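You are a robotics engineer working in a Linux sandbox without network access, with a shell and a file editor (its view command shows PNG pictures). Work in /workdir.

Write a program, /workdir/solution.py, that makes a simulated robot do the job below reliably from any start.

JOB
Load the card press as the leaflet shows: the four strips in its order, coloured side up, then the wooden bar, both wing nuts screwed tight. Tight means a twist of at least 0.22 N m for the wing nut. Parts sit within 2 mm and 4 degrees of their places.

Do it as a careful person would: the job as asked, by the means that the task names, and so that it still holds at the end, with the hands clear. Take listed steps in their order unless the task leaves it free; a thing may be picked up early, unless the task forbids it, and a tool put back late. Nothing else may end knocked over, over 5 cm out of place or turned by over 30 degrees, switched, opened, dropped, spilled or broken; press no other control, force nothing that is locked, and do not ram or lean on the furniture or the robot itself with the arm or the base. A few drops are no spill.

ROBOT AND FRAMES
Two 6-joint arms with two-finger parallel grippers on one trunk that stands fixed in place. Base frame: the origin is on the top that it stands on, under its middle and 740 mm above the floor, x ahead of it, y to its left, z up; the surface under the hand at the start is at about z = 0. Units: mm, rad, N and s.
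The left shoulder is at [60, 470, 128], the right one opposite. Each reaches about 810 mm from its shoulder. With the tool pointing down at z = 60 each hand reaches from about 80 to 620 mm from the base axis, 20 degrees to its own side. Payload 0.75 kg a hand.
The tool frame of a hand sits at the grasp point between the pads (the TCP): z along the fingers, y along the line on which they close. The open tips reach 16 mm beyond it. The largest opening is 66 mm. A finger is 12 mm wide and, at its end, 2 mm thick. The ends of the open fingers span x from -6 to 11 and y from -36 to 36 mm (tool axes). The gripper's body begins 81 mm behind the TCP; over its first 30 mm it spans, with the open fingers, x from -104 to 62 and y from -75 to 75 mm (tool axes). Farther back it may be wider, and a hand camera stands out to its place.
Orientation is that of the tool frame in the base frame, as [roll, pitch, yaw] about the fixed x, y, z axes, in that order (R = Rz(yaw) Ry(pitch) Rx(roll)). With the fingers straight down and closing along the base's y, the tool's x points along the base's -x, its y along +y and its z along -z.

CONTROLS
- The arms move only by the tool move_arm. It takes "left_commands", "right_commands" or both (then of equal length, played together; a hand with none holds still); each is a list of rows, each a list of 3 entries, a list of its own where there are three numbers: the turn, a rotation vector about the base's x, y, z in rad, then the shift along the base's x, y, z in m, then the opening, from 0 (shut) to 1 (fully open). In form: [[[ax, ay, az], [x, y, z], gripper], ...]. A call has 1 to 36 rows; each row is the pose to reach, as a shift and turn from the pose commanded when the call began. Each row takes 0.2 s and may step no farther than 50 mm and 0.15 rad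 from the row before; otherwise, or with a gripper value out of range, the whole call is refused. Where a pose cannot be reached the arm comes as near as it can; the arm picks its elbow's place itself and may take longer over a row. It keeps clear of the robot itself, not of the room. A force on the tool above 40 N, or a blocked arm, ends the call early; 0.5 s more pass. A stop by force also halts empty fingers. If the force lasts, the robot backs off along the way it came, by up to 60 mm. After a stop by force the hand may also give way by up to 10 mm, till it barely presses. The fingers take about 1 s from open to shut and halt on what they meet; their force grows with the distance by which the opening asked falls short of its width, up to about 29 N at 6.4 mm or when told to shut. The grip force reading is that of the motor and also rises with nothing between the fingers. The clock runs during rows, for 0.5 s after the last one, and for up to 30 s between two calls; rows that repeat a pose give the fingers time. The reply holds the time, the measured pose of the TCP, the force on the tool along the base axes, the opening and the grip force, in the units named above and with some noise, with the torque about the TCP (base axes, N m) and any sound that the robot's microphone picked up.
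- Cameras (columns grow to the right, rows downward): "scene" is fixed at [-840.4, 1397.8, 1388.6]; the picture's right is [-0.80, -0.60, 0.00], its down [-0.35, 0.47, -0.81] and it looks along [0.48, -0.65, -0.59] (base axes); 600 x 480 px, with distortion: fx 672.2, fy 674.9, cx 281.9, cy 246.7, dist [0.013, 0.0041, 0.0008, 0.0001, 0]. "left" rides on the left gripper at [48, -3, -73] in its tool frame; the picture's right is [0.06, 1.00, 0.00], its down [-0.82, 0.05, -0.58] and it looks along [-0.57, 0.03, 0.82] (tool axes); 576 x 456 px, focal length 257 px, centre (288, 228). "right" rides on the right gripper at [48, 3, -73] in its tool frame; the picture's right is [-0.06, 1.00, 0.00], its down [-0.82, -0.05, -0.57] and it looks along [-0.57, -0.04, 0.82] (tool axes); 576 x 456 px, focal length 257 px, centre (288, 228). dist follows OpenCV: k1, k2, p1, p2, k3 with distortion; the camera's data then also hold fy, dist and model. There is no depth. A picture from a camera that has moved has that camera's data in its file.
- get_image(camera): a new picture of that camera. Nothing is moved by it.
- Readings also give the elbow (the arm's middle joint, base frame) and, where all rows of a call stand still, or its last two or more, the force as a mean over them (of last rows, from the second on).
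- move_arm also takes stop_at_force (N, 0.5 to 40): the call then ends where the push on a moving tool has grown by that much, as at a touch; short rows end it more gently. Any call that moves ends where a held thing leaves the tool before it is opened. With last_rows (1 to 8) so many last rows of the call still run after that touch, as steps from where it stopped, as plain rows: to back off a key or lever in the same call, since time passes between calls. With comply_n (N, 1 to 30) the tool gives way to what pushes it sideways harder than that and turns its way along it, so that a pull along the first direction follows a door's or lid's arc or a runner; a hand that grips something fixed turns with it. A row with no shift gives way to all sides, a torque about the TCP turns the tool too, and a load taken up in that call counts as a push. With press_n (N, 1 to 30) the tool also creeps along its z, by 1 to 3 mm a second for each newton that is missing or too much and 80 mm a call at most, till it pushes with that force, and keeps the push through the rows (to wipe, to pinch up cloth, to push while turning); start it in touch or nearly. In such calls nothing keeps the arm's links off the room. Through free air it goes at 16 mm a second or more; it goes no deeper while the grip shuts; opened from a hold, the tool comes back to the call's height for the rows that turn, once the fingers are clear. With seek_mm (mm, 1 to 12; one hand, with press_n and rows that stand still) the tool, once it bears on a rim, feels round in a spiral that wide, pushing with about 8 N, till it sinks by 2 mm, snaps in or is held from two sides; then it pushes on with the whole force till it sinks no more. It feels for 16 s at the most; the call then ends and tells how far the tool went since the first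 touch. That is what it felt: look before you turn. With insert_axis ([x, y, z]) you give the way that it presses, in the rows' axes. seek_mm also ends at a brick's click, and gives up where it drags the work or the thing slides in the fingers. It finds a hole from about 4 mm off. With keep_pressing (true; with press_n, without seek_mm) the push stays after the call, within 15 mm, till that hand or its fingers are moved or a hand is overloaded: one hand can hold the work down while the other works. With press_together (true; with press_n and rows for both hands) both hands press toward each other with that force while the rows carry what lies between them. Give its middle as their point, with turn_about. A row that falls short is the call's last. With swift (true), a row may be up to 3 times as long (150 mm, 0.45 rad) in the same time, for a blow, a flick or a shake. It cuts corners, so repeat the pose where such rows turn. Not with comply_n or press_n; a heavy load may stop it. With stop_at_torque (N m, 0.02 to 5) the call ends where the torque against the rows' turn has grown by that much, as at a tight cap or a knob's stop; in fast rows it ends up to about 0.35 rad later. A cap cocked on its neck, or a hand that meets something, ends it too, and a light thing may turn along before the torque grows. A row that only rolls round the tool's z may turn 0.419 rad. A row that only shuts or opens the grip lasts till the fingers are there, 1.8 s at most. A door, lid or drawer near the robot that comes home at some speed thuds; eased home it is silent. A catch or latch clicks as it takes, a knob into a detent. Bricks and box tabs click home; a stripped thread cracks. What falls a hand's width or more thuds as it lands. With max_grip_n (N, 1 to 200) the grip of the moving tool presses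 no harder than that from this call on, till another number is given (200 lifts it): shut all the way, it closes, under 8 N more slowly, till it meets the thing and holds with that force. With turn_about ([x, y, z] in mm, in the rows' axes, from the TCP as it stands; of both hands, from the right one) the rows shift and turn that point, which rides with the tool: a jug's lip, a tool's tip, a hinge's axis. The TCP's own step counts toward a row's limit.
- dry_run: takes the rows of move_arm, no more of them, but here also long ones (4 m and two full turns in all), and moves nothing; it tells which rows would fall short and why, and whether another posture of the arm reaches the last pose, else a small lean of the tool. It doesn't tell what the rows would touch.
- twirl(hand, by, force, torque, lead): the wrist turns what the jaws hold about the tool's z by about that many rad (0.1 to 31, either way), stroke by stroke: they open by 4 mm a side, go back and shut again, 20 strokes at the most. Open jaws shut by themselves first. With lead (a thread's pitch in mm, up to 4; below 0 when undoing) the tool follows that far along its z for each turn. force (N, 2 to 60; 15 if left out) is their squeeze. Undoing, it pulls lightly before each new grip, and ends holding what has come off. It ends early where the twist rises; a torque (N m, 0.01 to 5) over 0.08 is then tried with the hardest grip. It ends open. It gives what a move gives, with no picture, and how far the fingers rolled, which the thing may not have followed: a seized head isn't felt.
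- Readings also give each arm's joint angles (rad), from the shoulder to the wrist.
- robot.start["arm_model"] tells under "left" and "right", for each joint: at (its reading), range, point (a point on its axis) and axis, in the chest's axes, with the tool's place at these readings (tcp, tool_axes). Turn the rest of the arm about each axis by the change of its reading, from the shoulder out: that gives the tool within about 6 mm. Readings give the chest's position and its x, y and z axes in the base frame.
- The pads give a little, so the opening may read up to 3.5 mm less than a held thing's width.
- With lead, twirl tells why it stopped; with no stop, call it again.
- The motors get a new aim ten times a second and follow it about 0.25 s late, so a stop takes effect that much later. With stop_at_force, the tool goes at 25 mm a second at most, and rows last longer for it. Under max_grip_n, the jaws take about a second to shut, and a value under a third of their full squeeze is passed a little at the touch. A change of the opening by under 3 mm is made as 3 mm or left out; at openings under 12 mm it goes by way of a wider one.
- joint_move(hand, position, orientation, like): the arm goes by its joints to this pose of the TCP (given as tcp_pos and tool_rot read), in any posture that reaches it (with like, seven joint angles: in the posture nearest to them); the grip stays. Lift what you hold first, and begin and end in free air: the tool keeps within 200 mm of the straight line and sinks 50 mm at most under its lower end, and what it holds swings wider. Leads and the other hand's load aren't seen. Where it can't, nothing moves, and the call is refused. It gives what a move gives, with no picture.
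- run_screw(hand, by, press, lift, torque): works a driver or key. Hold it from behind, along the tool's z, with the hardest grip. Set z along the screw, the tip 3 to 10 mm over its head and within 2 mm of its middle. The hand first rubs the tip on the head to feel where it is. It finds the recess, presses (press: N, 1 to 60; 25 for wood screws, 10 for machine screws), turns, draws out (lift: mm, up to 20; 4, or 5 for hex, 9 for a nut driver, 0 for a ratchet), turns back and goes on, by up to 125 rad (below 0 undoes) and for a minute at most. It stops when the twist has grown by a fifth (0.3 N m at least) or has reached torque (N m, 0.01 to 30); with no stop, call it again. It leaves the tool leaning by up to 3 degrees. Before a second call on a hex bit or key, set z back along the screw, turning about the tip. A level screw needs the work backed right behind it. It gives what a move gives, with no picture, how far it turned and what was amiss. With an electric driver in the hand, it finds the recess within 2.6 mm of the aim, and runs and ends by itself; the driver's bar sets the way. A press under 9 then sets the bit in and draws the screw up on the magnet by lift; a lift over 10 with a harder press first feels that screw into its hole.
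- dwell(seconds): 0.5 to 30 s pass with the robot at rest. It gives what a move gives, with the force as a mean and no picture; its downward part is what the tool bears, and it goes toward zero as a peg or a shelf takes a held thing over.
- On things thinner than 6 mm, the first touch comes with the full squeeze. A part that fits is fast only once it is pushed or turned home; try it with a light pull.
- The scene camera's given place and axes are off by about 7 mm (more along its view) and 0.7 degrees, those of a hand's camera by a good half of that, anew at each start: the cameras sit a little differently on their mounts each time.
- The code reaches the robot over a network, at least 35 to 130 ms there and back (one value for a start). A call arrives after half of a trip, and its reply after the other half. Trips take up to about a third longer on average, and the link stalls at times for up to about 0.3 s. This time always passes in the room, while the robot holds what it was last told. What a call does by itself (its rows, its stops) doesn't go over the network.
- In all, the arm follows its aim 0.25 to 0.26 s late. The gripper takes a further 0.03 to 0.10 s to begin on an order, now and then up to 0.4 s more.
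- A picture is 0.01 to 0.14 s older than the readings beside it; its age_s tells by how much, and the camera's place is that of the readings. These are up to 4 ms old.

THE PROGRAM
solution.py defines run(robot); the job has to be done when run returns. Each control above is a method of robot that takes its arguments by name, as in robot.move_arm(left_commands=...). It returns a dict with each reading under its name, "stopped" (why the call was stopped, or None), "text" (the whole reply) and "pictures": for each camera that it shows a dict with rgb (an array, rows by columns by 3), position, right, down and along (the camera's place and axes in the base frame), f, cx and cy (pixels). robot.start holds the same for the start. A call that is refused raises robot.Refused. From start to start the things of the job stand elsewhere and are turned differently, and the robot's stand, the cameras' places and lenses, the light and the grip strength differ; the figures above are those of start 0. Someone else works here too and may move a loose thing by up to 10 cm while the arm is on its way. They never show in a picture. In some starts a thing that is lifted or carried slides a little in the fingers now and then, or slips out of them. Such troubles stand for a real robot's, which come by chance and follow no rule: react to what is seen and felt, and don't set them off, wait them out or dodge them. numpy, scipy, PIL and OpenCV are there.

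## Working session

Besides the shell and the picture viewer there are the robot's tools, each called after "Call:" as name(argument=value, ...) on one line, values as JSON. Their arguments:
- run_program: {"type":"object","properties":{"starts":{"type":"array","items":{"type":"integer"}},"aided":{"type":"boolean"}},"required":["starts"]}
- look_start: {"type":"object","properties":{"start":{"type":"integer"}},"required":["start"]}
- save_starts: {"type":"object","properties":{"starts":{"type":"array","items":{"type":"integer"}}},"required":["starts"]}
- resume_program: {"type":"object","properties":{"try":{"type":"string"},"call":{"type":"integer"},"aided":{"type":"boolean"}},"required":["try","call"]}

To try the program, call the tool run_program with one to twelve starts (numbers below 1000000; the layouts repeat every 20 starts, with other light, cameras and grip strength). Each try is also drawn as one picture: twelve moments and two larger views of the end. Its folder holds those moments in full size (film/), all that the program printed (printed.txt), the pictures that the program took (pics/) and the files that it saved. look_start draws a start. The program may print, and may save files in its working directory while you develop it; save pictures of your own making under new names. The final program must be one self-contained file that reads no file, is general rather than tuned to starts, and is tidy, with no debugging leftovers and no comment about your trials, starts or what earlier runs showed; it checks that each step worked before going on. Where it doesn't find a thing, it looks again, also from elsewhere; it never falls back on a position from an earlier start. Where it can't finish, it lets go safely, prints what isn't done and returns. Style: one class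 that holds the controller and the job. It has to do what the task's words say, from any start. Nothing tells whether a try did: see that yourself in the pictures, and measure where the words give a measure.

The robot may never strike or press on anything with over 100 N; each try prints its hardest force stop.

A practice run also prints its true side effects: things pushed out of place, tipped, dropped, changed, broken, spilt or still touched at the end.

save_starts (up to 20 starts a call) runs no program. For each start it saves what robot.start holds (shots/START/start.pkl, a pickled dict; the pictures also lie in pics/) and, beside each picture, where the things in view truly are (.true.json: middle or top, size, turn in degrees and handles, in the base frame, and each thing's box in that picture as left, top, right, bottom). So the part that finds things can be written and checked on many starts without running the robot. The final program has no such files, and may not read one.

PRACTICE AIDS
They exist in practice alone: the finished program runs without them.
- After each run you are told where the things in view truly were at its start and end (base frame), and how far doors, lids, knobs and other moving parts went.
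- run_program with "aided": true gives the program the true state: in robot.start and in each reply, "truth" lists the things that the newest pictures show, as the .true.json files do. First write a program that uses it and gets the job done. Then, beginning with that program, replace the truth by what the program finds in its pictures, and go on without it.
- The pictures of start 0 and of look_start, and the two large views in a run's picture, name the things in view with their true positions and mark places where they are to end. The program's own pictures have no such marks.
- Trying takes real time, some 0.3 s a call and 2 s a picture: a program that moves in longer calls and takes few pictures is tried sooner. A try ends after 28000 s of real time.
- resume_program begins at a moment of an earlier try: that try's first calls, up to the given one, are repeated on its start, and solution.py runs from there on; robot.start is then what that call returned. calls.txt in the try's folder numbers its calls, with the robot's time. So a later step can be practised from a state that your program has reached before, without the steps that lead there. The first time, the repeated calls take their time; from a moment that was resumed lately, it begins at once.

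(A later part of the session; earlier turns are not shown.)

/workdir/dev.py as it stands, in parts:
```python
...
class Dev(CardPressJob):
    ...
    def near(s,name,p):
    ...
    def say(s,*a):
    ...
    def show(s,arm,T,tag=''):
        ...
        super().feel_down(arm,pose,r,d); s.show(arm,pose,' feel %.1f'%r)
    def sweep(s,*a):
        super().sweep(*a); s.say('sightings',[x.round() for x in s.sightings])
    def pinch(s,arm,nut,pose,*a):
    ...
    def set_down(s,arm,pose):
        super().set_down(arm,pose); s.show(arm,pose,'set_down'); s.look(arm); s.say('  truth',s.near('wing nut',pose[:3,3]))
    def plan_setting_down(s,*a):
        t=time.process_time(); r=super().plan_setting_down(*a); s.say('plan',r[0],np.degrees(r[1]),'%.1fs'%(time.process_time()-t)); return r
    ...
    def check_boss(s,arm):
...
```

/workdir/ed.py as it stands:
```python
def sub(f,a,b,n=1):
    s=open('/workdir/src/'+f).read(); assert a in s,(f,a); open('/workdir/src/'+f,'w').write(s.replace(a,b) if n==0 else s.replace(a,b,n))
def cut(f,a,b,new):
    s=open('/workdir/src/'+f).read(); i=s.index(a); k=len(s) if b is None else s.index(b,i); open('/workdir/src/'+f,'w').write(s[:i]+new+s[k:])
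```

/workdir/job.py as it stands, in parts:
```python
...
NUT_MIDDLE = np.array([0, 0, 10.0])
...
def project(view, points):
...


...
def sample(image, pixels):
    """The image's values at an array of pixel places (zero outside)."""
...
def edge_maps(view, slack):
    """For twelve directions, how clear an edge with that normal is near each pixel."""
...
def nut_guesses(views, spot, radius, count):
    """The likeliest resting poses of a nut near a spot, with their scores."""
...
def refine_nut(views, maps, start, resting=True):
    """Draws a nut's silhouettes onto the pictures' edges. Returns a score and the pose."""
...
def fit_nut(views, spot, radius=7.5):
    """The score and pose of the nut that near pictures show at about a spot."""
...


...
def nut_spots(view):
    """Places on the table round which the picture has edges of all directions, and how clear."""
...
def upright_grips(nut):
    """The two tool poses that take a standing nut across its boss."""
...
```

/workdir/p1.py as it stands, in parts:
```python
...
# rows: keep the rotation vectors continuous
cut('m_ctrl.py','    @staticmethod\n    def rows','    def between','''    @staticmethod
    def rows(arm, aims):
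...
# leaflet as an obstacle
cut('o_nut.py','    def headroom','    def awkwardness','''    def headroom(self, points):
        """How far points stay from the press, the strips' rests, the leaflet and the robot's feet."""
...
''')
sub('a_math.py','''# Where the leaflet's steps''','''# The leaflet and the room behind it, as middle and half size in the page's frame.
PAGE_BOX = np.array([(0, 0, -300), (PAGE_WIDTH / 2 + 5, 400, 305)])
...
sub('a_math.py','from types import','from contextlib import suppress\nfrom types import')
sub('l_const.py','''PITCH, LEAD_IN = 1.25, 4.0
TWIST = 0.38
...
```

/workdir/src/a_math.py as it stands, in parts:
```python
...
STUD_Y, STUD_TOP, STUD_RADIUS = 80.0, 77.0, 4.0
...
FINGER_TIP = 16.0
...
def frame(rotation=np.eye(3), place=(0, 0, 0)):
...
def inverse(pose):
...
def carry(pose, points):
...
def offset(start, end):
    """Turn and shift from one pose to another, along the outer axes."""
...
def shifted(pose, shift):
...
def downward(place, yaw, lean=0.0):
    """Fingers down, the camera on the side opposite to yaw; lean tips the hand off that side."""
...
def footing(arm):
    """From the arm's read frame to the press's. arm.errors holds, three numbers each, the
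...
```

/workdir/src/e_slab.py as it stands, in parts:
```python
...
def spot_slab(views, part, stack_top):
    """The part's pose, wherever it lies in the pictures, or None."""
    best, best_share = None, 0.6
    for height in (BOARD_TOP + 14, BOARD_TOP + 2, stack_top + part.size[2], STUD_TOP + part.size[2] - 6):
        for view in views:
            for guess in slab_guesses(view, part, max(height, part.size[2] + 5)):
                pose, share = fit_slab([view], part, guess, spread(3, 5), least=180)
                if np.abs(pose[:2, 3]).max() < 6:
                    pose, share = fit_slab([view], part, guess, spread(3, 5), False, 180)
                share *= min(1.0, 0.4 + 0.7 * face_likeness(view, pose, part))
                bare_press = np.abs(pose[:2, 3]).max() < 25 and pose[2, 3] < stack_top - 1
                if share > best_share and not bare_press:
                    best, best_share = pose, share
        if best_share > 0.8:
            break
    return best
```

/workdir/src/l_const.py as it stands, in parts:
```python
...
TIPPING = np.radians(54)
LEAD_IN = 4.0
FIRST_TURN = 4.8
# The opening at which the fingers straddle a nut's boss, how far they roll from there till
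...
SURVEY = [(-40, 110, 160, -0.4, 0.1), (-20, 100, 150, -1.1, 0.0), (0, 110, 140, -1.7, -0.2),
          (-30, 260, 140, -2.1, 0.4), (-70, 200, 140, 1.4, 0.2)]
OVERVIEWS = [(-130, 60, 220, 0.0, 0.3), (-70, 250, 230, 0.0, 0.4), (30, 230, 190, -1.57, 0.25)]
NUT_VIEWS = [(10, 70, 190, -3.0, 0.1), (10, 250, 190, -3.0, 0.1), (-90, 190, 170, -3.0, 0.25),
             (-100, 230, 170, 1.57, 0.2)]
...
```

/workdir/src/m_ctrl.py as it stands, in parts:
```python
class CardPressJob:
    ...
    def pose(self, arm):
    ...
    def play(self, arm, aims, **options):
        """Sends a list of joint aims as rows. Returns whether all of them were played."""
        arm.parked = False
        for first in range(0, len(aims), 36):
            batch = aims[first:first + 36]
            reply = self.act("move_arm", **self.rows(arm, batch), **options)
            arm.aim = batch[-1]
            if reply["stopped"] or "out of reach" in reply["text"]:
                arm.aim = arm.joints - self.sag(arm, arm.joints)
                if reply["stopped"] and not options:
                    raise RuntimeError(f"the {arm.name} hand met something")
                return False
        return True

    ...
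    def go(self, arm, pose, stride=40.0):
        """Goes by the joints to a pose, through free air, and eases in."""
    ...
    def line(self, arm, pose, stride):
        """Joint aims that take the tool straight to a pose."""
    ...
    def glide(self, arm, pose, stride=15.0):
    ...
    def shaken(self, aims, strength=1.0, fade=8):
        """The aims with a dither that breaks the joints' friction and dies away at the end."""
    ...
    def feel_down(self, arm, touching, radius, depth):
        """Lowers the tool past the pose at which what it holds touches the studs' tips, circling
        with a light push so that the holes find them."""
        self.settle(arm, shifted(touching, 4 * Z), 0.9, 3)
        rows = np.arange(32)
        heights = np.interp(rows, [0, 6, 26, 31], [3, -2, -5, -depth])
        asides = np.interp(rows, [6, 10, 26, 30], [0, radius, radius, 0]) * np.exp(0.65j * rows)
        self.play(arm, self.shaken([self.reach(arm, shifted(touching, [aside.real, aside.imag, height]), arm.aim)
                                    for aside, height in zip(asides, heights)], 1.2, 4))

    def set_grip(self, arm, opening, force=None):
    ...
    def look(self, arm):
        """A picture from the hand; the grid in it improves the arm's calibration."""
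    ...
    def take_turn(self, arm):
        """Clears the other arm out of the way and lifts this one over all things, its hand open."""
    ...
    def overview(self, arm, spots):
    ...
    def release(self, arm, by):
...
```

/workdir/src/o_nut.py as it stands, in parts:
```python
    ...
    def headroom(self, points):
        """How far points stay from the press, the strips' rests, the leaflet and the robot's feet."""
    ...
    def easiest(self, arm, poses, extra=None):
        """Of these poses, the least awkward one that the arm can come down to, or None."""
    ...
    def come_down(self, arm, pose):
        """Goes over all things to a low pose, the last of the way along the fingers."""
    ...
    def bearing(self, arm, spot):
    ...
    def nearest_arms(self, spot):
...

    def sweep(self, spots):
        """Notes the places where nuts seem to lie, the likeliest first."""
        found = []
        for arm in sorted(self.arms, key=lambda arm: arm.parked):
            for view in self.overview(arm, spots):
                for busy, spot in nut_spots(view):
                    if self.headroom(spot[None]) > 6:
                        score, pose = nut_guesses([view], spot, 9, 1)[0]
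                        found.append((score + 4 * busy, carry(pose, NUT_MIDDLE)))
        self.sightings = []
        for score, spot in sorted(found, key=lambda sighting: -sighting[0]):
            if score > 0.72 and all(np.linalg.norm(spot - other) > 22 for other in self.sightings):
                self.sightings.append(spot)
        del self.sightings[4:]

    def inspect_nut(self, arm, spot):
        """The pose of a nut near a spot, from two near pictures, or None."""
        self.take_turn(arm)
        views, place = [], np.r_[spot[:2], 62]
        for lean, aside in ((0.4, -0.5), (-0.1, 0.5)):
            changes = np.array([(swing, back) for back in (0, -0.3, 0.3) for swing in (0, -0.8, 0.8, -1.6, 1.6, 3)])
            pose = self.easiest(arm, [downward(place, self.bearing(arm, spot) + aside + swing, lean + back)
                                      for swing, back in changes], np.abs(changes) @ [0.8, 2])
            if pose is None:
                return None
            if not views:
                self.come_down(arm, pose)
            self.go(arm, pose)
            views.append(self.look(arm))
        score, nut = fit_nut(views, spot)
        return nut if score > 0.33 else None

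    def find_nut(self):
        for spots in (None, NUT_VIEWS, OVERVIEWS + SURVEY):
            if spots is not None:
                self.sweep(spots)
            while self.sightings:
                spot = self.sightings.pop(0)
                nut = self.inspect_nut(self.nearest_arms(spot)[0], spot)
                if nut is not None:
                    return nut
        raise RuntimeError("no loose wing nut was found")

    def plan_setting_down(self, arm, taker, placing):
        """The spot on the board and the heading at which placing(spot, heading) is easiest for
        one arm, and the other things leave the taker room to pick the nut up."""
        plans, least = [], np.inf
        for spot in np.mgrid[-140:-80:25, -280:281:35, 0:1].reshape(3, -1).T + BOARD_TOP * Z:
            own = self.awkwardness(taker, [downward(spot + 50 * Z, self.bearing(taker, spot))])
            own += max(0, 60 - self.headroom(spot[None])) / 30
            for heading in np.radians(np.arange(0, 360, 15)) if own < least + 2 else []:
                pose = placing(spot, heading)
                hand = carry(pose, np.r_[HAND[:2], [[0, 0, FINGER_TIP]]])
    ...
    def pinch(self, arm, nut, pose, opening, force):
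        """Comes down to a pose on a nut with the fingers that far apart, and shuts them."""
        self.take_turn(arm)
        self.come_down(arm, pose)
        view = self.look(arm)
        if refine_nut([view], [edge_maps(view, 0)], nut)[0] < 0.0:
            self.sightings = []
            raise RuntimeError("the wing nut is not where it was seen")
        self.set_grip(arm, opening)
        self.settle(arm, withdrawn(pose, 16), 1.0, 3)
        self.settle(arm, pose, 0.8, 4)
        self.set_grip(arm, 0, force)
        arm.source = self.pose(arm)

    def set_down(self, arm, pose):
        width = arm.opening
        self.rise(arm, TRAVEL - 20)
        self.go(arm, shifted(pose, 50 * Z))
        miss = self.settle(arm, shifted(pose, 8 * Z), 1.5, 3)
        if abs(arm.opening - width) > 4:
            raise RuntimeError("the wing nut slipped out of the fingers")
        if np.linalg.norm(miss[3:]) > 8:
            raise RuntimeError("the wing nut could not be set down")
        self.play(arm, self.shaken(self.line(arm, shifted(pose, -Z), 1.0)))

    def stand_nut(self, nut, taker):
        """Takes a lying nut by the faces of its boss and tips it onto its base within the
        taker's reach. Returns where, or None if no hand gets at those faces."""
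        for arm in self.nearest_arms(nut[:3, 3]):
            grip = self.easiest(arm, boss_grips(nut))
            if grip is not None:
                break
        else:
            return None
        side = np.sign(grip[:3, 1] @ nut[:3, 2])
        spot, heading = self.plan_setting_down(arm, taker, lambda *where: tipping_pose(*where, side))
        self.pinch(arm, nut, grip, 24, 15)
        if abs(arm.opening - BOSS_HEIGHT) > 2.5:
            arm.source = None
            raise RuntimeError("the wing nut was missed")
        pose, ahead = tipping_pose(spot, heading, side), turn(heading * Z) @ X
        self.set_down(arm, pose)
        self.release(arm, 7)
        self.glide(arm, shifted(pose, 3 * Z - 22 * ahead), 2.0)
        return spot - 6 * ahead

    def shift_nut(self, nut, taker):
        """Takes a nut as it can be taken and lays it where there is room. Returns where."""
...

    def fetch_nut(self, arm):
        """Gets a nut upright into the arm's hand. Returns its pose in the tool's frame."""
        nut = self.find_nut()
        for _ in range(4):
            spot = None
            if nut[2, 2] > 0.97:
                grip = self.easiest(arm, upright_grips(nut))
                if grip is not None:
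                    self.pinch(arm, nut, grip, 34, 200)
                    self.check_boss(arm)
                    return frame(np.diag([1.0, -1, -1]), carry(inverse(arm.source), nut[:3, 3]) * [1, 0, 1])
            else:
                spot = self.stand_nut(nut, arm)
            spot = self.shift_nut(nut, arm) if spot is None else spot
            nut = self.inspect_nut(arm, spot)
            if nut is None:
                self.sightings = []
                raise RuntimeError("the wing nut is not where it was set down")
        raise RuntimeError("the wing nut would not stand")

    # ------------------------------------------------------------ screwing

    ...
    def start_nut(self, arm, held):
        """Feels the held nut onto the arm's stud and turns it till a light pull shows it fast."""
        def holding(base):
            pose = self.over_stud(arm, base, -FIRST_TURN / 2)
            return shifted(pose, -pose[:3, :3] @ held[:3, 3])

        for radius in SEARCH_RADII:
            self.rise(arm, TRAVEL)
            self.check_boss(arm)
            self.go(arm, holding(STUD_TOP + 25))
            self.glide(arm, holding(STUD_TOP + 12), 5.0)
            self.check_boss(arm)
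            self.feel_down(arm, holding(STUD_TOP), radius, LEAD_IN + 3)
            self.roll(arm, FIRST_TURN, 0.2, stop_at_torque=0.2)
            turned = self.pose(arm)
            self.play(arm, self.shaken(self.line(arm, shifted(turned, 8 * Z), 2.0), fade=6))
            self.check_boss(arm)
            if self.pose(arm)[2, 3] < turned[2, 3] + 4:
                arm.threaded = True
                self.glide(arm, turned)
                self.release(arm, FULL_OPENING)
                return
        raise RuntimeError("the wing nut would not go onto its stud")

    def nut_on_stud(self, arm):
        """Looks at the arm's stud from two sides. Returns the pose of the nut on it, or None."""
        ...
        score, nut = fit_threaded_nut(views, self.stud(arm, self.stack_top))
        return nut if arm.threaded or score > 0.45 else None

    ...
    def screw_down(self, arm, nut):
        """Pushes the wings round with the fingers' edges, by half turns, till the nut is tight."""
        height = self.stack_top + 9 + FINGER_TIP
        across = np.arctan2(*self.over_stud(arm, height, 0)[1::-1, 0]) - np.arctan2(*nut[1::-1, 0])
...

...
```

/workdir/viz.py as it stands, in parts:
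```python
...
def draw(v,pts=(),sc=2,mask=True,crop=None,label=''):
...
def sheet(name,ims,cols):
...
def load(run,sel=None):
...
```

```bash
cd /workdir; grep -h "located\|TROUBLE" runs/025_start17/dev.txt | head -8; grep -h "located" runs/02[0-5]*/dev.txt | awk '{$1="";print}' | sort | awk 'NR%3==0' | head -30; ls shots | tr '\n' ' '; python3 - <<'E'
import json,glob,numpy as np
for s in range(20):
    T={}
    for f in glob.glob('shots/%d/pics/*.true.json'%s):
        d=json.load(open(f)); d=d['things'] if isinstance(d,dict) and 'things' in d else d
        for t in d: T[(t['name'],tuple(t['centre']))]=t
    P=[np.array(k[1]) for k in T if k[0]=='card press'][0]*[1,1,0]
    print(s,P[:2],[(k[0][-3:],(np.array(k[1])-P).astype(int).tolist(),int(t['yaw']),t['tilt']) for k,t in T.items() if 'nut' in k[0] or 'bar' in k[0]])
E
```

```text
[51] located red [ -15.2 -240.1   20.4][ 0.  -1.6  0. ]
[74] located white [ 74.6 240.1  20.7][-0.1 -2.  -0.1]
[98] located blue [-14.8 239.5  20.4][ 1.1  0.9 -0.1]
[134] located black [  75.1 -239.7   19.3][-0.3 -0.  -0.1]
[163] located wood [ 1.8 30.1 48.7][-1.8 -0.8  0.2]
[169] TROUBLE the bar is not where it was seen
[176] located wood [-199.6  154.7   16.1][-1.2 -2.7 90. ]
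[343] TROUBLE the wing nut is not in the fingers
 located black [ 75.1 -239.7 19.3][-0.3 -0. -0.1]
 located black [ 75.9 -240.2 19.3][-0.1 -0.1 -0.6]
 located black [ 79.6 -240.5 19.3][ 0.1 0. -1.9]
 located blue [-14.6 239.6 20.5][ 1.1 1.1 -0. ]
 located blue [-14.8 239.5 20.4][ 1.1 0.9 -0.1]
 located red [ -14.7 -239.7 20.7][-0.1 2.4 0.1]
 located red [ -15.4 -239.9 21.2][ 0.1 -1. -0. ]
 located white [ 73.2 238.9 20.7][ 0.2 -1.4 1.2]
 located white [ 74.6 235. 20.7][ 0.7 -1.3 2.4]
 located white [ 74.8 240.1 20.9][-0.1 -2.5 -0. ]
 located white [ 76.3 232.6 20.9][ 0.6 -0.7 3.3]
 located wood [-154.1 264.2 18.4][-0.9 1.5 16.4]
0 1 10 11 12 13 14 15 16 17 18 19 2 3 4 5 6 7 8 9 0 [339.  -5.] [('bar', [-187, 262, 16], -162, 4), ('nut', [-104, 82, 16], 24, 90)]
1 [389.  45.] [('bar', [-157, 176, 17], 148, 0), ('nut', [-164, -258, 14], 146, 124), ('nut', [-164, -332, 12], 25, 136)]
2 [339.  95.] [('bar', [-188, 177, 16], -173, 4), ('nut', [-113, -262, 16], -165, 90), ('nut', [-82, -339, 16], 19, 90)]
3 [339.  -5.] [('bar', [-168, 226, 17], 161, 0), ('nut', [-153, -161, 16], 160, 90), ('nut', [-180, -275, 9], -151, 110)]
4 [389.  45.] [('bar', [-121, 207, 17], 69, 0), ('nut', [-109, -85, 16], 160, 90), ('nut', [-258, -320, 8], 98, 90)]
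5 [339.  -5.] [('bar', [-142, 260, 17], -80, 0), ('nut', [-128, -3, 16], -87, 90), ('nut', [-259, -274, 8], 130, 90)]
6 [239.  -5.] [('bar', [-166, 244, 17], -49, 0), ('nut', [-117, -244, 16], -16, 90), ('nut', [-76, -313, 16], -61, 90)]
7 [339.  -5.] [('bar', [-139, 240, 17], -56, 0), ('nut', [-128, -168, 16], 36, 90), ('nut', [-240, -280, 8], 35, 90)]
8 [239.  -5.] [('bar', [-182, 220, 16], -152, 4), ('nut', [-167, -214, 16], -13, 90), ('nut', [-178, -302, 10], -45, 122)]
9 [339.  -5.] [('bar', [-188, 258, 16], 179, 4), ('nut', [-122, -250, 16], -173, 90), ('nut', [-136, -340, 16], -150, 90)]
10 [239.  -5.] [('bar', [-120, 258, 17], -79, 0), ('nut', [-158, 127, 16], -2, 90), ('nut', [-83, -363, 8], -166, 90)]
11 [389.  45.] [('bar', [-154, 264, 17], -74, 0), ('nut', [-141, -234, 16], 144, 90), ('nut', [-183, -372, 8], -170, 90)]
12 [339.  -5.] [('bar', [-181, 212, 16], 29, 4), ('nut', [-143, -133, 16], -71, 90), ('nut', [-90, -326, 16], 150, 90)]
13 [339.  95.] [('bar', [-197, 183, 15], 8, 4), ('nut', [-159, -175, 16], 151, 90), ('nut', [-144, -346, 16], 62, 90)]
14 [339.  45.] [('bar', [-139, 244, 17], -66, 0), ('nut', [-159, -157, 16], 122, 90), ('nut', [-106, -375, 8], 139, 90)]
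15 [239.  -5.] [('bar', [-100, 240, 17], -90, 0), ('nut', [-96, 0, 16], -79, 90), ('nut', [-147, -271, 16], -3, 90)]
16 [239.  -5.] [('bar', [-168, 257, 17], -34, 0), ('nut', [-129, -197, 16], -44, 90), ('nut', [-166, -311, 16], 0, 90)]
17 [339.  95.] [('bar', [-199, 155, 15], 180, 4), ('nut', [-140, -258, 16], -84, 90), ('nut', [-90, -345, 16], 45, 90)]
18 [339.  -5.] [('bar', [-147, 267, 17], -100, 0), ('nut', [-104, -3, 16], 41, 90), ('nut', [-102, -311, 16], -173, 90)]
19 [339. -55.] [('bar', [-198, 254, 15], -23, 4), ('nut', [-99, 6, 16], 169, 90), ('nut', [-147, -331, 16], -100, 90)]
```

```bash
cd /workdir; cat > h1.py <<'E'
from viz import *
ims=[]
for v in load(sys.argv[1],lambda v:'sweep' in v.kind and v.n>int(sys.argv[2]) and v.n<int(sys.argv[3])):
    T=[np.array(t['centre'])-v.P for t in v.truth if t['name']=='wing nut']
    T=[t for t in T if t[2]<50]
    out=[]
    for busy,spot in nut_spots(v):
        s,p=nut_guesses([v],spot,9,1)[0]
        d=min([np.linalg.norm(carry(p,NUT_MIDDLE)[:2]-t[:2]) for t in T]+[999])
        if d<15 or s+4*busy>0.65: out.append('%s%.2f+%.2f %s'%('TRUE ' if d<15 else '',s,4*busy,spot[:2]))
    print(v.n,v.arm,[ (project(v,t).round(), round(np.linalg.norm(t-v.pose[:3,3]))) for t in T],out)
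    if T: ims.append(draw(v,[np.array(T)+[[0,0,0]]],1))
sheet('v/a.png',ims[:6],3)
E
python3 h1.py 027_start17 526 580
```

```text
528 left [(array([238., 243.]), 307)] ['TRUE 0.31+0.34 [-122.  108.]', '0.41+0.28 [-34. 112.]', '0.44+0.30 [ -16. -130.]', '0.54+0.27 [ 14. 106.]']
530 left [(array([382., 267.]), 339)] ['0.48+0.19 [-226.  274.]', 'TRUE 0.33+0.30 [-130.  112.]', '0.48+0.30 [16. 78.]', '0.48+0.24 [ 38. 114.]']
532 left [(array([366., 213.]), 261)] ['TRUE 0.27+0.26 [-123.  113.]']
534 left [(array([327., -20.]), 253)] []
537 right [(array([140., 277.]), 362)] ['0.42+0.26 [ -39. -111.]', '0.40+0.26 [-11. 147.]', '0.41+0.34 [  29. -109.]']
539 right [(array([ 40., 287.]), 466)] ['0.37+0.32 [-20. -21.]', '0.42+0.27 [ 16. -87.]', '0.54+0.25 [  38. -107.]']
541 right [(array([ 11., 246.]), 382)] ['0.45+0.39 [-421. -124.]', '0.40+0.28 [-407.  -32.]', '0.45+0.25 [-359. -110.]', '0.44+0.27 [-359.  -44.]']
543 right [(array([ 211., -793.]), 384)] []
547 right [(array([479., 164.]), 341)] ['TRUE 0.49+0.40 [-120.  107.]', '0.43+0.31 [ -36. -115.]', '0.41+0.28 [ 54. -83.]', '0.43+0.29 [180.  59.]', '0.47+0.27 [ 192. -183.]', '0.50+0.28 [198. -15.]']
549 right [(array([621., 121.]), 462)] ['0.37+0.29 [  45. -117.]', '0.41+0.27 [ 159. -201.]', '0.48+0.30 [ 187. -175.]', '0.51+0.19 [271.  -3.]']
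551 right [(array([406., 393.]), 470)] ['0.41+0.25 [ -35. -106.]', '0.40+0.38 [  5. -26.]', '0.46+0.37 [  37. -112.]', '0.42+0.39 [45. 98.]', '0.42+0.40 [175.  60.]', '0.54+0.27 [191.  92.]', '0.42+0.27 [195.  -2.]']
553 right [(array([562., 134.]), 327)] ['TRUE 0.50+0.27 [-119.  111.]', '0.39+0.28 [ 41. -67.]', '0.47+0.39 [213.  77.]', '0.40+0.30 [ 219. -165.]', '0.43+0.33 [221. -11.]', '0.39+0.34 [241.  89.]', '0.44+0.22 [259.   9.]']
555 right [(array([465., 245.]), 334)] ['0.41+0.28 [-32. 119.]', '0.45+0.24 [ 16. -51.]', '0.50+0.21 [  32. -115.]', '0.40+0.29 [ 50. 177.]', '0.51+0.28 [ 88. 175.]', '0.48+0.28 [182.  63.]', '0.48+0.31 [210.  77.]', '0.51+0.29 [ 218. -167.]', '0.41+0.35 [242.  99.]']
557 right [(array([363., 272.]), 348)] ['TRUE 0.48+0.41 [-123.  109.]', '0.44+0.24 [-39. 125.]', '0.45+0.29 [  3. 181.]', '0.48+0.22 [ 23. -43.]', '0.48+0.25 [  35. -109.]', '0.36+0.30 [ 39. 117.]', '0.42+0.28 [ 93. 179.]', '0.44+0.34 [217.  -3.]']
559 right [(array([216., 521.]), 439)] ['0.41+0.26 [-290. -135.]', '0.45+0.26 [ -32. -113.]', '0.42+0.31 [-14. -69.]']
561 right [(array([ 273., -903.]), 344)] ['0.42+0.24 [  36. -109.]']
564 left [(array([330., 178.]), 293)] ['TRUE 0.52+0.38 [-119.  110.]', '0.46+0.34 [ -7. 104.]', '0.39+0.27 [ 41. 112.]', '0.49+0.22 [193. -26.]', '0.48+0.29 [203.  54.]']
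566 left [(array([161., 131.]), 330)] ['TRUE 0.50+0.41 [-118.  107.]', '0.44+0.24 [232. 145.]']
568 left [(array([148., 268.]), 333)] ['0.33+0.34 [-45. -97.]', '0.45+0.30 [-35. 111.]', '0.52+0.25 [-27.  71.]', '0.48+0.26 [15. 77.]', '0.46+0.29 [ 35. 113.]', '0.42+0.34 [ 45. -97.]']
570 left [(array([246.,  19.]), 227)] ['TRUE 0.58+0.23 [-116.  106.]', '0.40+0.33 [-12.  94.]', '0.43+0.35 [34. 96.]', '0.46+0.27 [188.  50.]', '0.48+0.36 [192. -28.]', '0.51+0.30 [216.  40.]', '0.34+0.34 [222. -50.]', '0.41+0.36 [248.  40.]', '0.42+0.31 [258. 164.]']
572 left [(array([162.,  30.]), 225)] ['TRUE 0.51+0.24 [-119.  106.]', '0.50+0.29 [-35. 114.]', '0.46+0.25 [-17.  88.]', '0.45+0.30 [  -1. -174.]', '0.39+0.34 [  23. -166.]', '0.55+0.33 [29. 90.]', '0.51+0.28 [ 39. 114.]', '0.52+0.20 [  93. -184.]', '0.52+0.27 [ 177. -200.]', '0.45+0.21 [193. -32.]', '0.47+0.21 [249. 164.]']
574 left [(array([123., 111.]), 231)] ['TRUE 0.39+0.20 [-123.  107.]', '0.47+0.29 [-33. 111.]', '0.48+0.23 [-23.  81.]', '0.49+0.26 [21. 83.]', '0.45+0.24 [ 29. 109.]', '0.37+0.29 [  39. -119.]', '0.42+0.28 [  53. -187.]', '0.46+0.22 [183.  47.]']
576 left [(array([276., 378.]), 288)] ['TRUE 0.47+0.38 [-120.  107.]', '0.48+0.27 [-30. 113.]', '0.49+0.27 [-16.  69.]']
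578 left [(array([353.,   2.]), 219)] ['TRUE 0.55+0.20 [-119.  112.]', '0.48+0.28 [-37. 114.]']
```

View /workdir/v/a.png

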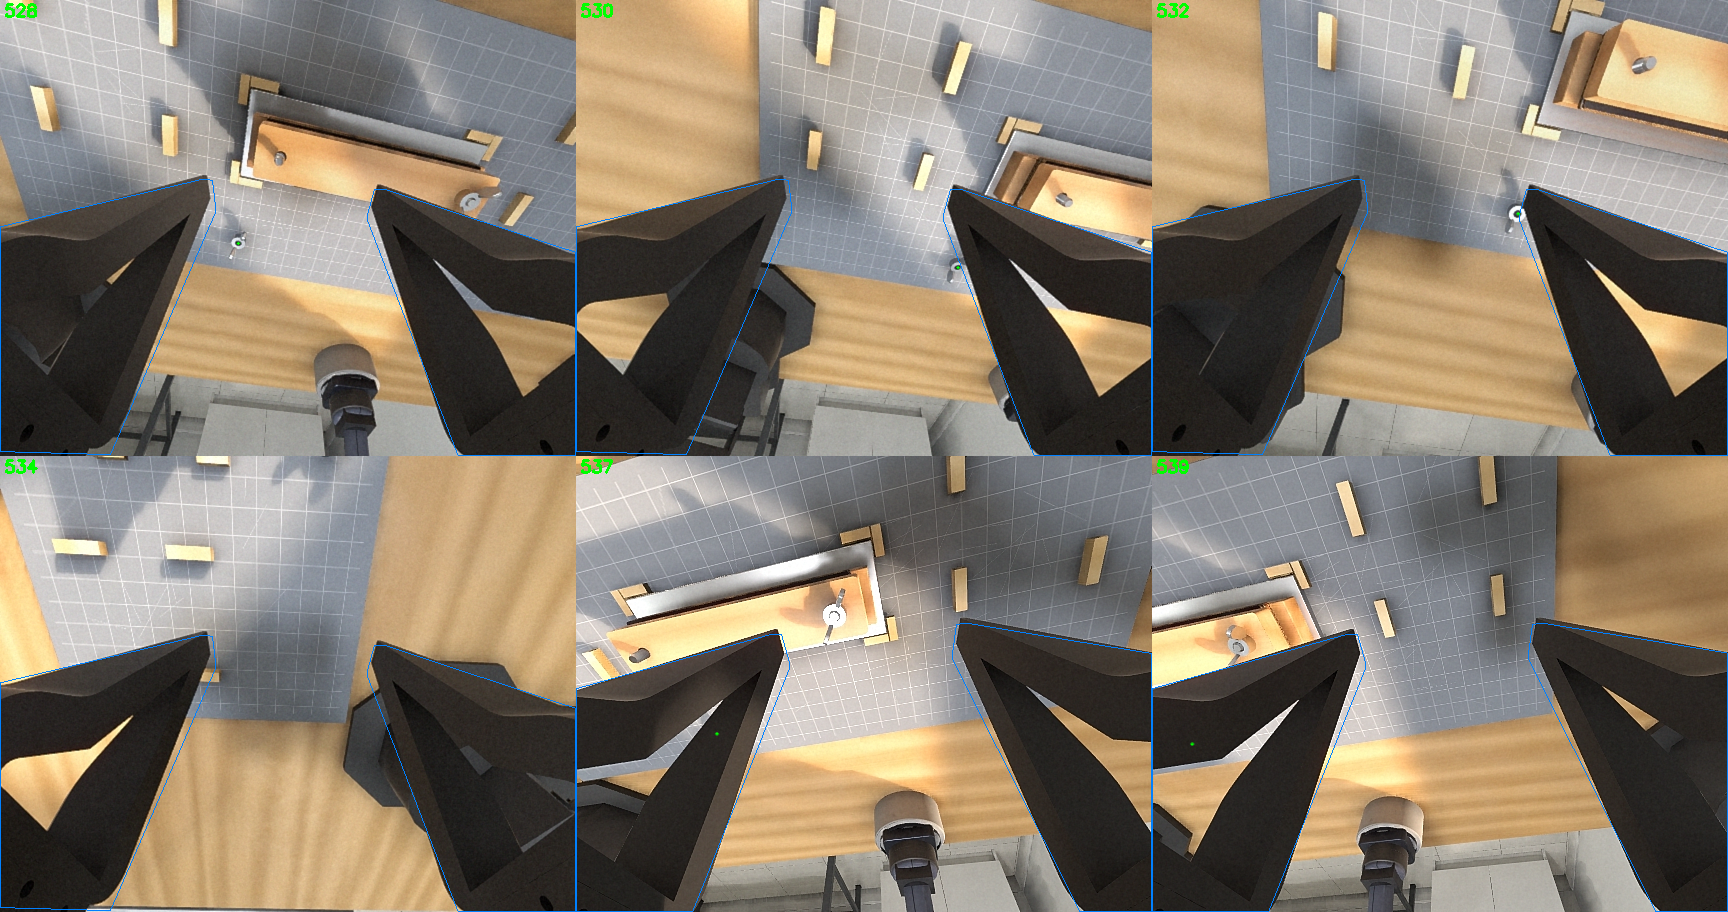

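```bash
cd /workdir; cat > h2.py <<'E'
from viz import *
ims=[]
for v in load('027_start17',lambda v:v.n in (528,530,537,539,534,564)):
    g=np.mgrid[-100:140:0.5,-360:360:0.5,18:19].reshape(3,-1).T
    im=sample(v.rgb,project(v,g).reshape(480,1440,2))[...,::-1].copy()
    if v.n in (528,539):
        for x in range(-100,140,20): cv2.line(im,(0,2*(x+100)),(12,2*(x+100)),(0,0,255)); cv2.putText(im,str(x),(14,2*(x+100)+4),0,0.35,(0,0,255))
        for y in range(-360,360,20): cv2.line(im,(2*(y+360),0),(2*(y+360),12),(0,0,255)); cv2.putText(im,str(y),(2*(y+360)-12,24),0,0.35,(0,0,255))
        ims.append(im)
sheet('v/a.png',ims,1)
E
python3 h2.py
```

```text
(no output)
```

View /workdir/v/a.png

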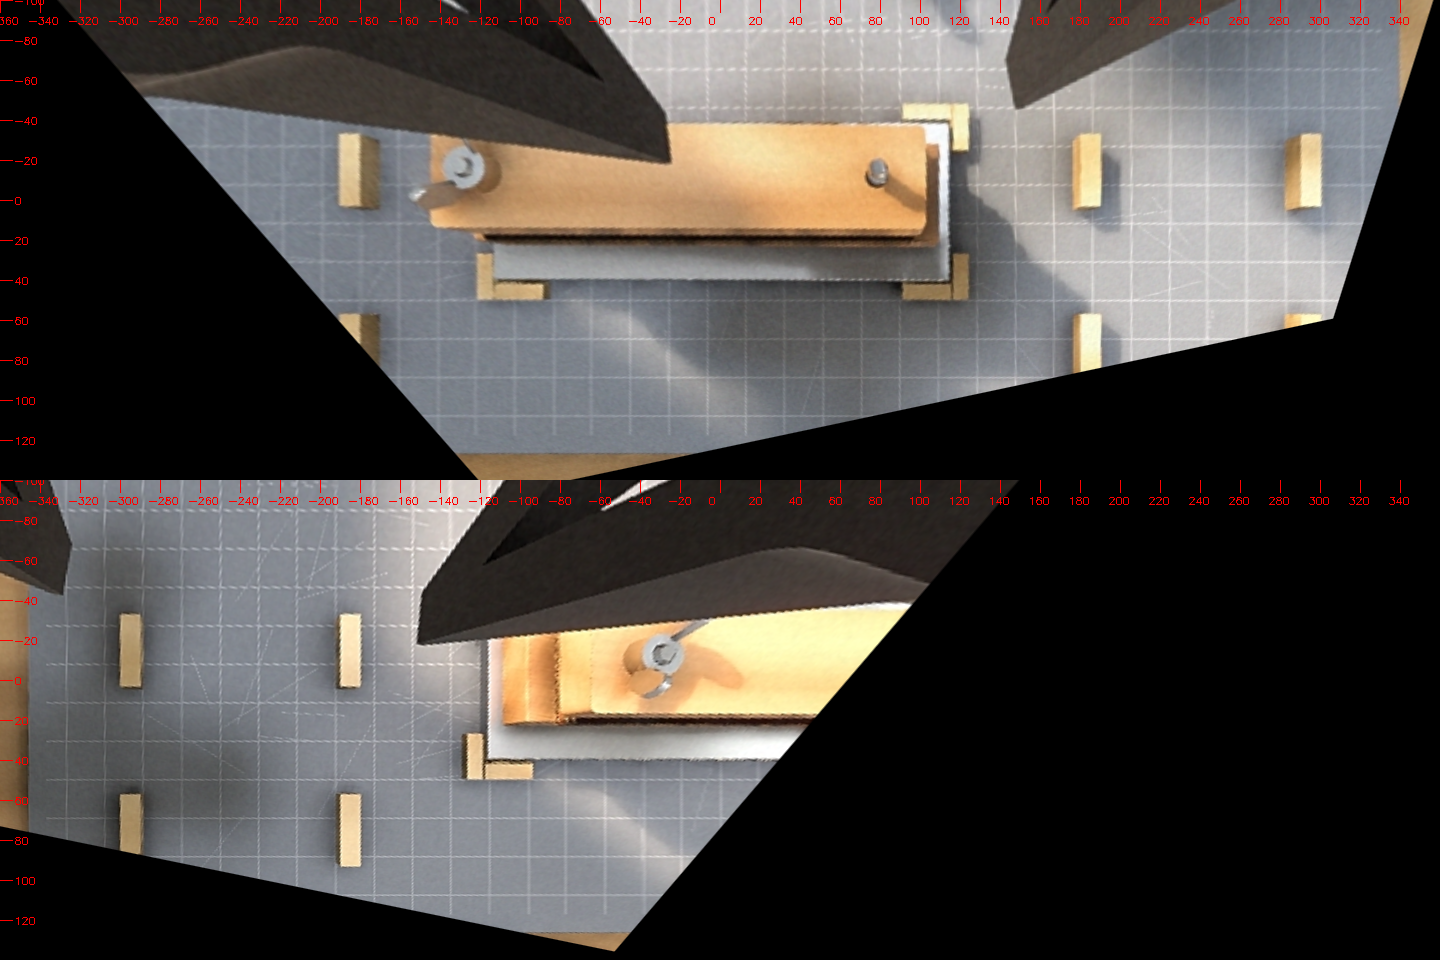

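```bash
cd /workdir; cat > p2.py <<'E'
from ed import *
cut('a_math.py','BOXES = ','POSTS =','''BOXES = np.array([[(0, 0, 0), (49, 124, 18)], [(0, 0, 0), (25, 108, 66)]]
                 + [[(0, y, 0), (21, 21, 87)] for y in (-STUD_Y, STUD_Y)]
                 + [[(x, y, 0), (18, 5, 18)] for x in (-15, 75) for y in (-295, -185, 185, 295)], float)
''')
sub('m_ctrl.py','''f"the {arm.name} hand met something"''','''f"the {arm.name} hand was stopped: {reply['stopped']}"''')
sub('e_slab.py','''                bare_press = np.abs(pose[:2, 3]).max() < 25 and pose[2, 3] < stack_top - 1
                if share > best_share and not bare_press:''','''                inside_press = (np.abs(pose[:3, 3]) < [22, 130, stack_top + part.size[2] / 2 - 2]).all()
                if share > best_share and not inside_press:''')
cut('o_nut.py','    def sweep','    def inspect_nut','''    def sweep(self, spots):
        """The places where nuts seem to lie, the likeliest first, with their scores."""
        found = []
        for arm in sorted(self.arms, key=lambda arm: arm.parked):
            for view in self.overview(arm, spots):
                for busy, spot in nut_spots(view):
                    room = self.headroom(spot[None])
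                    if room > 6 and carry(inverse(footing(arm)), spot)[0] > 20:
                        score, pose = nut_guesses([view], spot, 9, 1)[0]
                        found.append((score + 4 * busy - 0.2 * (room < 25), carry(pose, NUT_MIDDLE)))
        places = []
        for score, spot in sorted(found, key=lambda sighting: -sighting[0]):
            if all(np.linalg.norm(spot - other) > 22 for _, other in places):
                seen = sum(np.linalg.norm(spot - other) < 12 for _, other in found)
                places.append((score + 0.05 * min(seen - 1, 4), spot))
        return sorted(places, key=lambda place: -place[0])

''')
cut('o_nut.py','    def find_nut','    def plan_setting_down','''    def find_nut(self):
        """The pose of a loose nut: looks where nuts were last seen, then searches ever closer."""
        empty = []
        for spots, least in ((None, 0), (NUT_VIEWS, 0.65), (OVERVIEWS + SURVEY, 0.5)):
            if spots is not None:
                self.sightings = [spot for score, spot in self.sweep(spots) if score > least
                                  and all(np.linalg.norm(spot - other) > 8 for other in empty)][:6]
            while self.sightings:
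                spot = self.sightings.pop(0)
                for arm in self.nearest_arms(spot):
                    views = self.close_views(arm, spot)
                    if views:
                        score, nut = fit_nut(views, spot)
                        if score > NUT_SCORE:
                            return nut
                        break
                empty.append(spot)
        raise RuntimeError("no loose wing nut was found")

''')
cut('o_nut.py','    def inspect_nut','    def find_nut','''    def close_views(self, arm, spot):
        """Two near pictures of a spot from different sides, or none if the arm cannot take them."""
        self.take_turn(arm)
        poses, place = [], np.r_[spot[:2], 62]
        changes = np.array([(swing, back) for back in (0, -0.3, 0.3) for swing in (0, -0.8, 0.8, -1.6, 1.6, 3)])
        for lean, aside in ((0.4, -0.5), (-0.1, 0.5)):
            poses.append(self.easiest(arm, [downward(place, self.bearing(arm, spot) + aside + swing, lean + back)
                                            for swing, back in changes], np.abs(changes) @ [0.8, 2]))
            if poses[-1] is None:
                return []
        self.come_down(arm, poses[0])
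        views = []
        for pose in poses:
            self.go(arm, pose)
            views.append(self.look(arm))
        return views

''')
cut('o_nut.py','        view = self.look(arm)\n        if refine_nut','        self.set_grip(arm, opening)','''        view = self.look(arm)
        score, seen = refine_nut([view], [edge_maps(view, 0)], nut)
        if score < 0.75 * NUT_SCORE or np.linalg.norm(offset(nut, seen)[3:]) > 2.5:
            raise RuntimeError("the wing nut is not where it was seen")
''')
sub('o_nut.py','''        self.play(arm, self.shaken(self.line(arm, shifted(pose, -Z), 1.0)))
''','''        for depth in (1, 3, 5, 7):
            self.play(arm, self.shaken(self.line(arm, shifted(pose, -depth * Z), 1.0)))
            if self.pose(arm)[2, 3] < pose[2, 3] + 0.4:
                break
''')
sub('o_nut.py','''        self.release(arm, 7)
        self.glide(arm, shifted(pose, 3 * Z - 22 * ahead), 2.0)
        return spot - 6 * ahead''','''        self.release(arm, 11)
        self.glide(arm, shifted(pose, Z - 22 * ahead), 2.0)
        return spot - 2 * ahead''')
cut('o_nut.py','    def fetch_nut','    # ------------------------------------------------------------ screwing','''    def fetch_nut(self, arm):
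        """Gets a nut upright into the arm's hand. Returns its pose in the tool's frame."""
        for _ in range(5):
            nut = self.find_nut()
            upright = nut[2, 2] > 0.97
            self.sightings.insert(0, carry(nut, NUT_MIDDLE))
            grip = self.easiest(arm, upright_grips(nut)) if upright else None
            if grip is not None:
                self.pinch(arm, nut, grip, 34, 200)
                self.check_boss(arm)
                return frame(np.diag([1.0, -1, -1]), carry(inverse(arm.source), nut[:3, 3]) * [1, 0, 1])
            spot = None if upright else self.stand_nut(nut, arm)
            self.sightings[0] = self.shift_nut(nut, arm) if spot is None else spot
        raise RuntimeError("the wing nut would not stand")

''')
sub('o_nut.py','for other in self.sightings):\n                    cost','for other in self.sightings[1:3]):\n                    cost')
sub('o_nut.py','''                arm.threaded = True
''','''                arm.threaded = True
                del self.sightings[0]
''')
sub('o_nut.py','height = self.stack_top + 9 + FINGER_TIP','height = self.stack_top + 7 + FINGER_TIP')
sub('o_nut.py','score > 0.45 else None','score > NUT_SCORE else None')
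sub('l_const.py','LEAD_IN = 4.0\n','NUT_SCORE = 0.35\nLEAD_IN = 4.0\n')
sub('m_ctrl.py','''        asides = np.interp(rows, [6, 10, 26, 30], [0, radius, radius, 0]) * np.exp(0.65j * rows)
''','''        asides = np.interp(rows, [6, 10, 26, 30], [0, radius, radius, 0]) * np.exp(0.65j * rows)
        # A push makes the soft arm slide away from its foot.
        asides -= np.interp(rows, [0, 6, 26, 31], [0.3, 0.8, 1.5, 0]) * np.exp(1j * self.bearing(arm, touching[:3, 3]))
''')
E
python3 p2.py; ./build.sh
python3 - <<'E'
s=open('/workdir/dev.py').read()
s=s.replace("super().sweep(*a); s.say('sightings',[x.round() for x in s.sightings])","r=super().sweep(*a); s.say('sightings',['%.2f %s'%(c,x[:2].round()) for c,x in r[:8]]); return r")
s=s.replace("s.show(arm,pose,'set_down'); s.look(arm); s.say('  truth',s.near('wing nut',pose[:3,3]))","s.show(arm,pose,'set_down')")
open('/workdir/dev.py','w').write(s)
E
cp full.py solution.py; python3 -c "import job"
```

```text
(no output)
```

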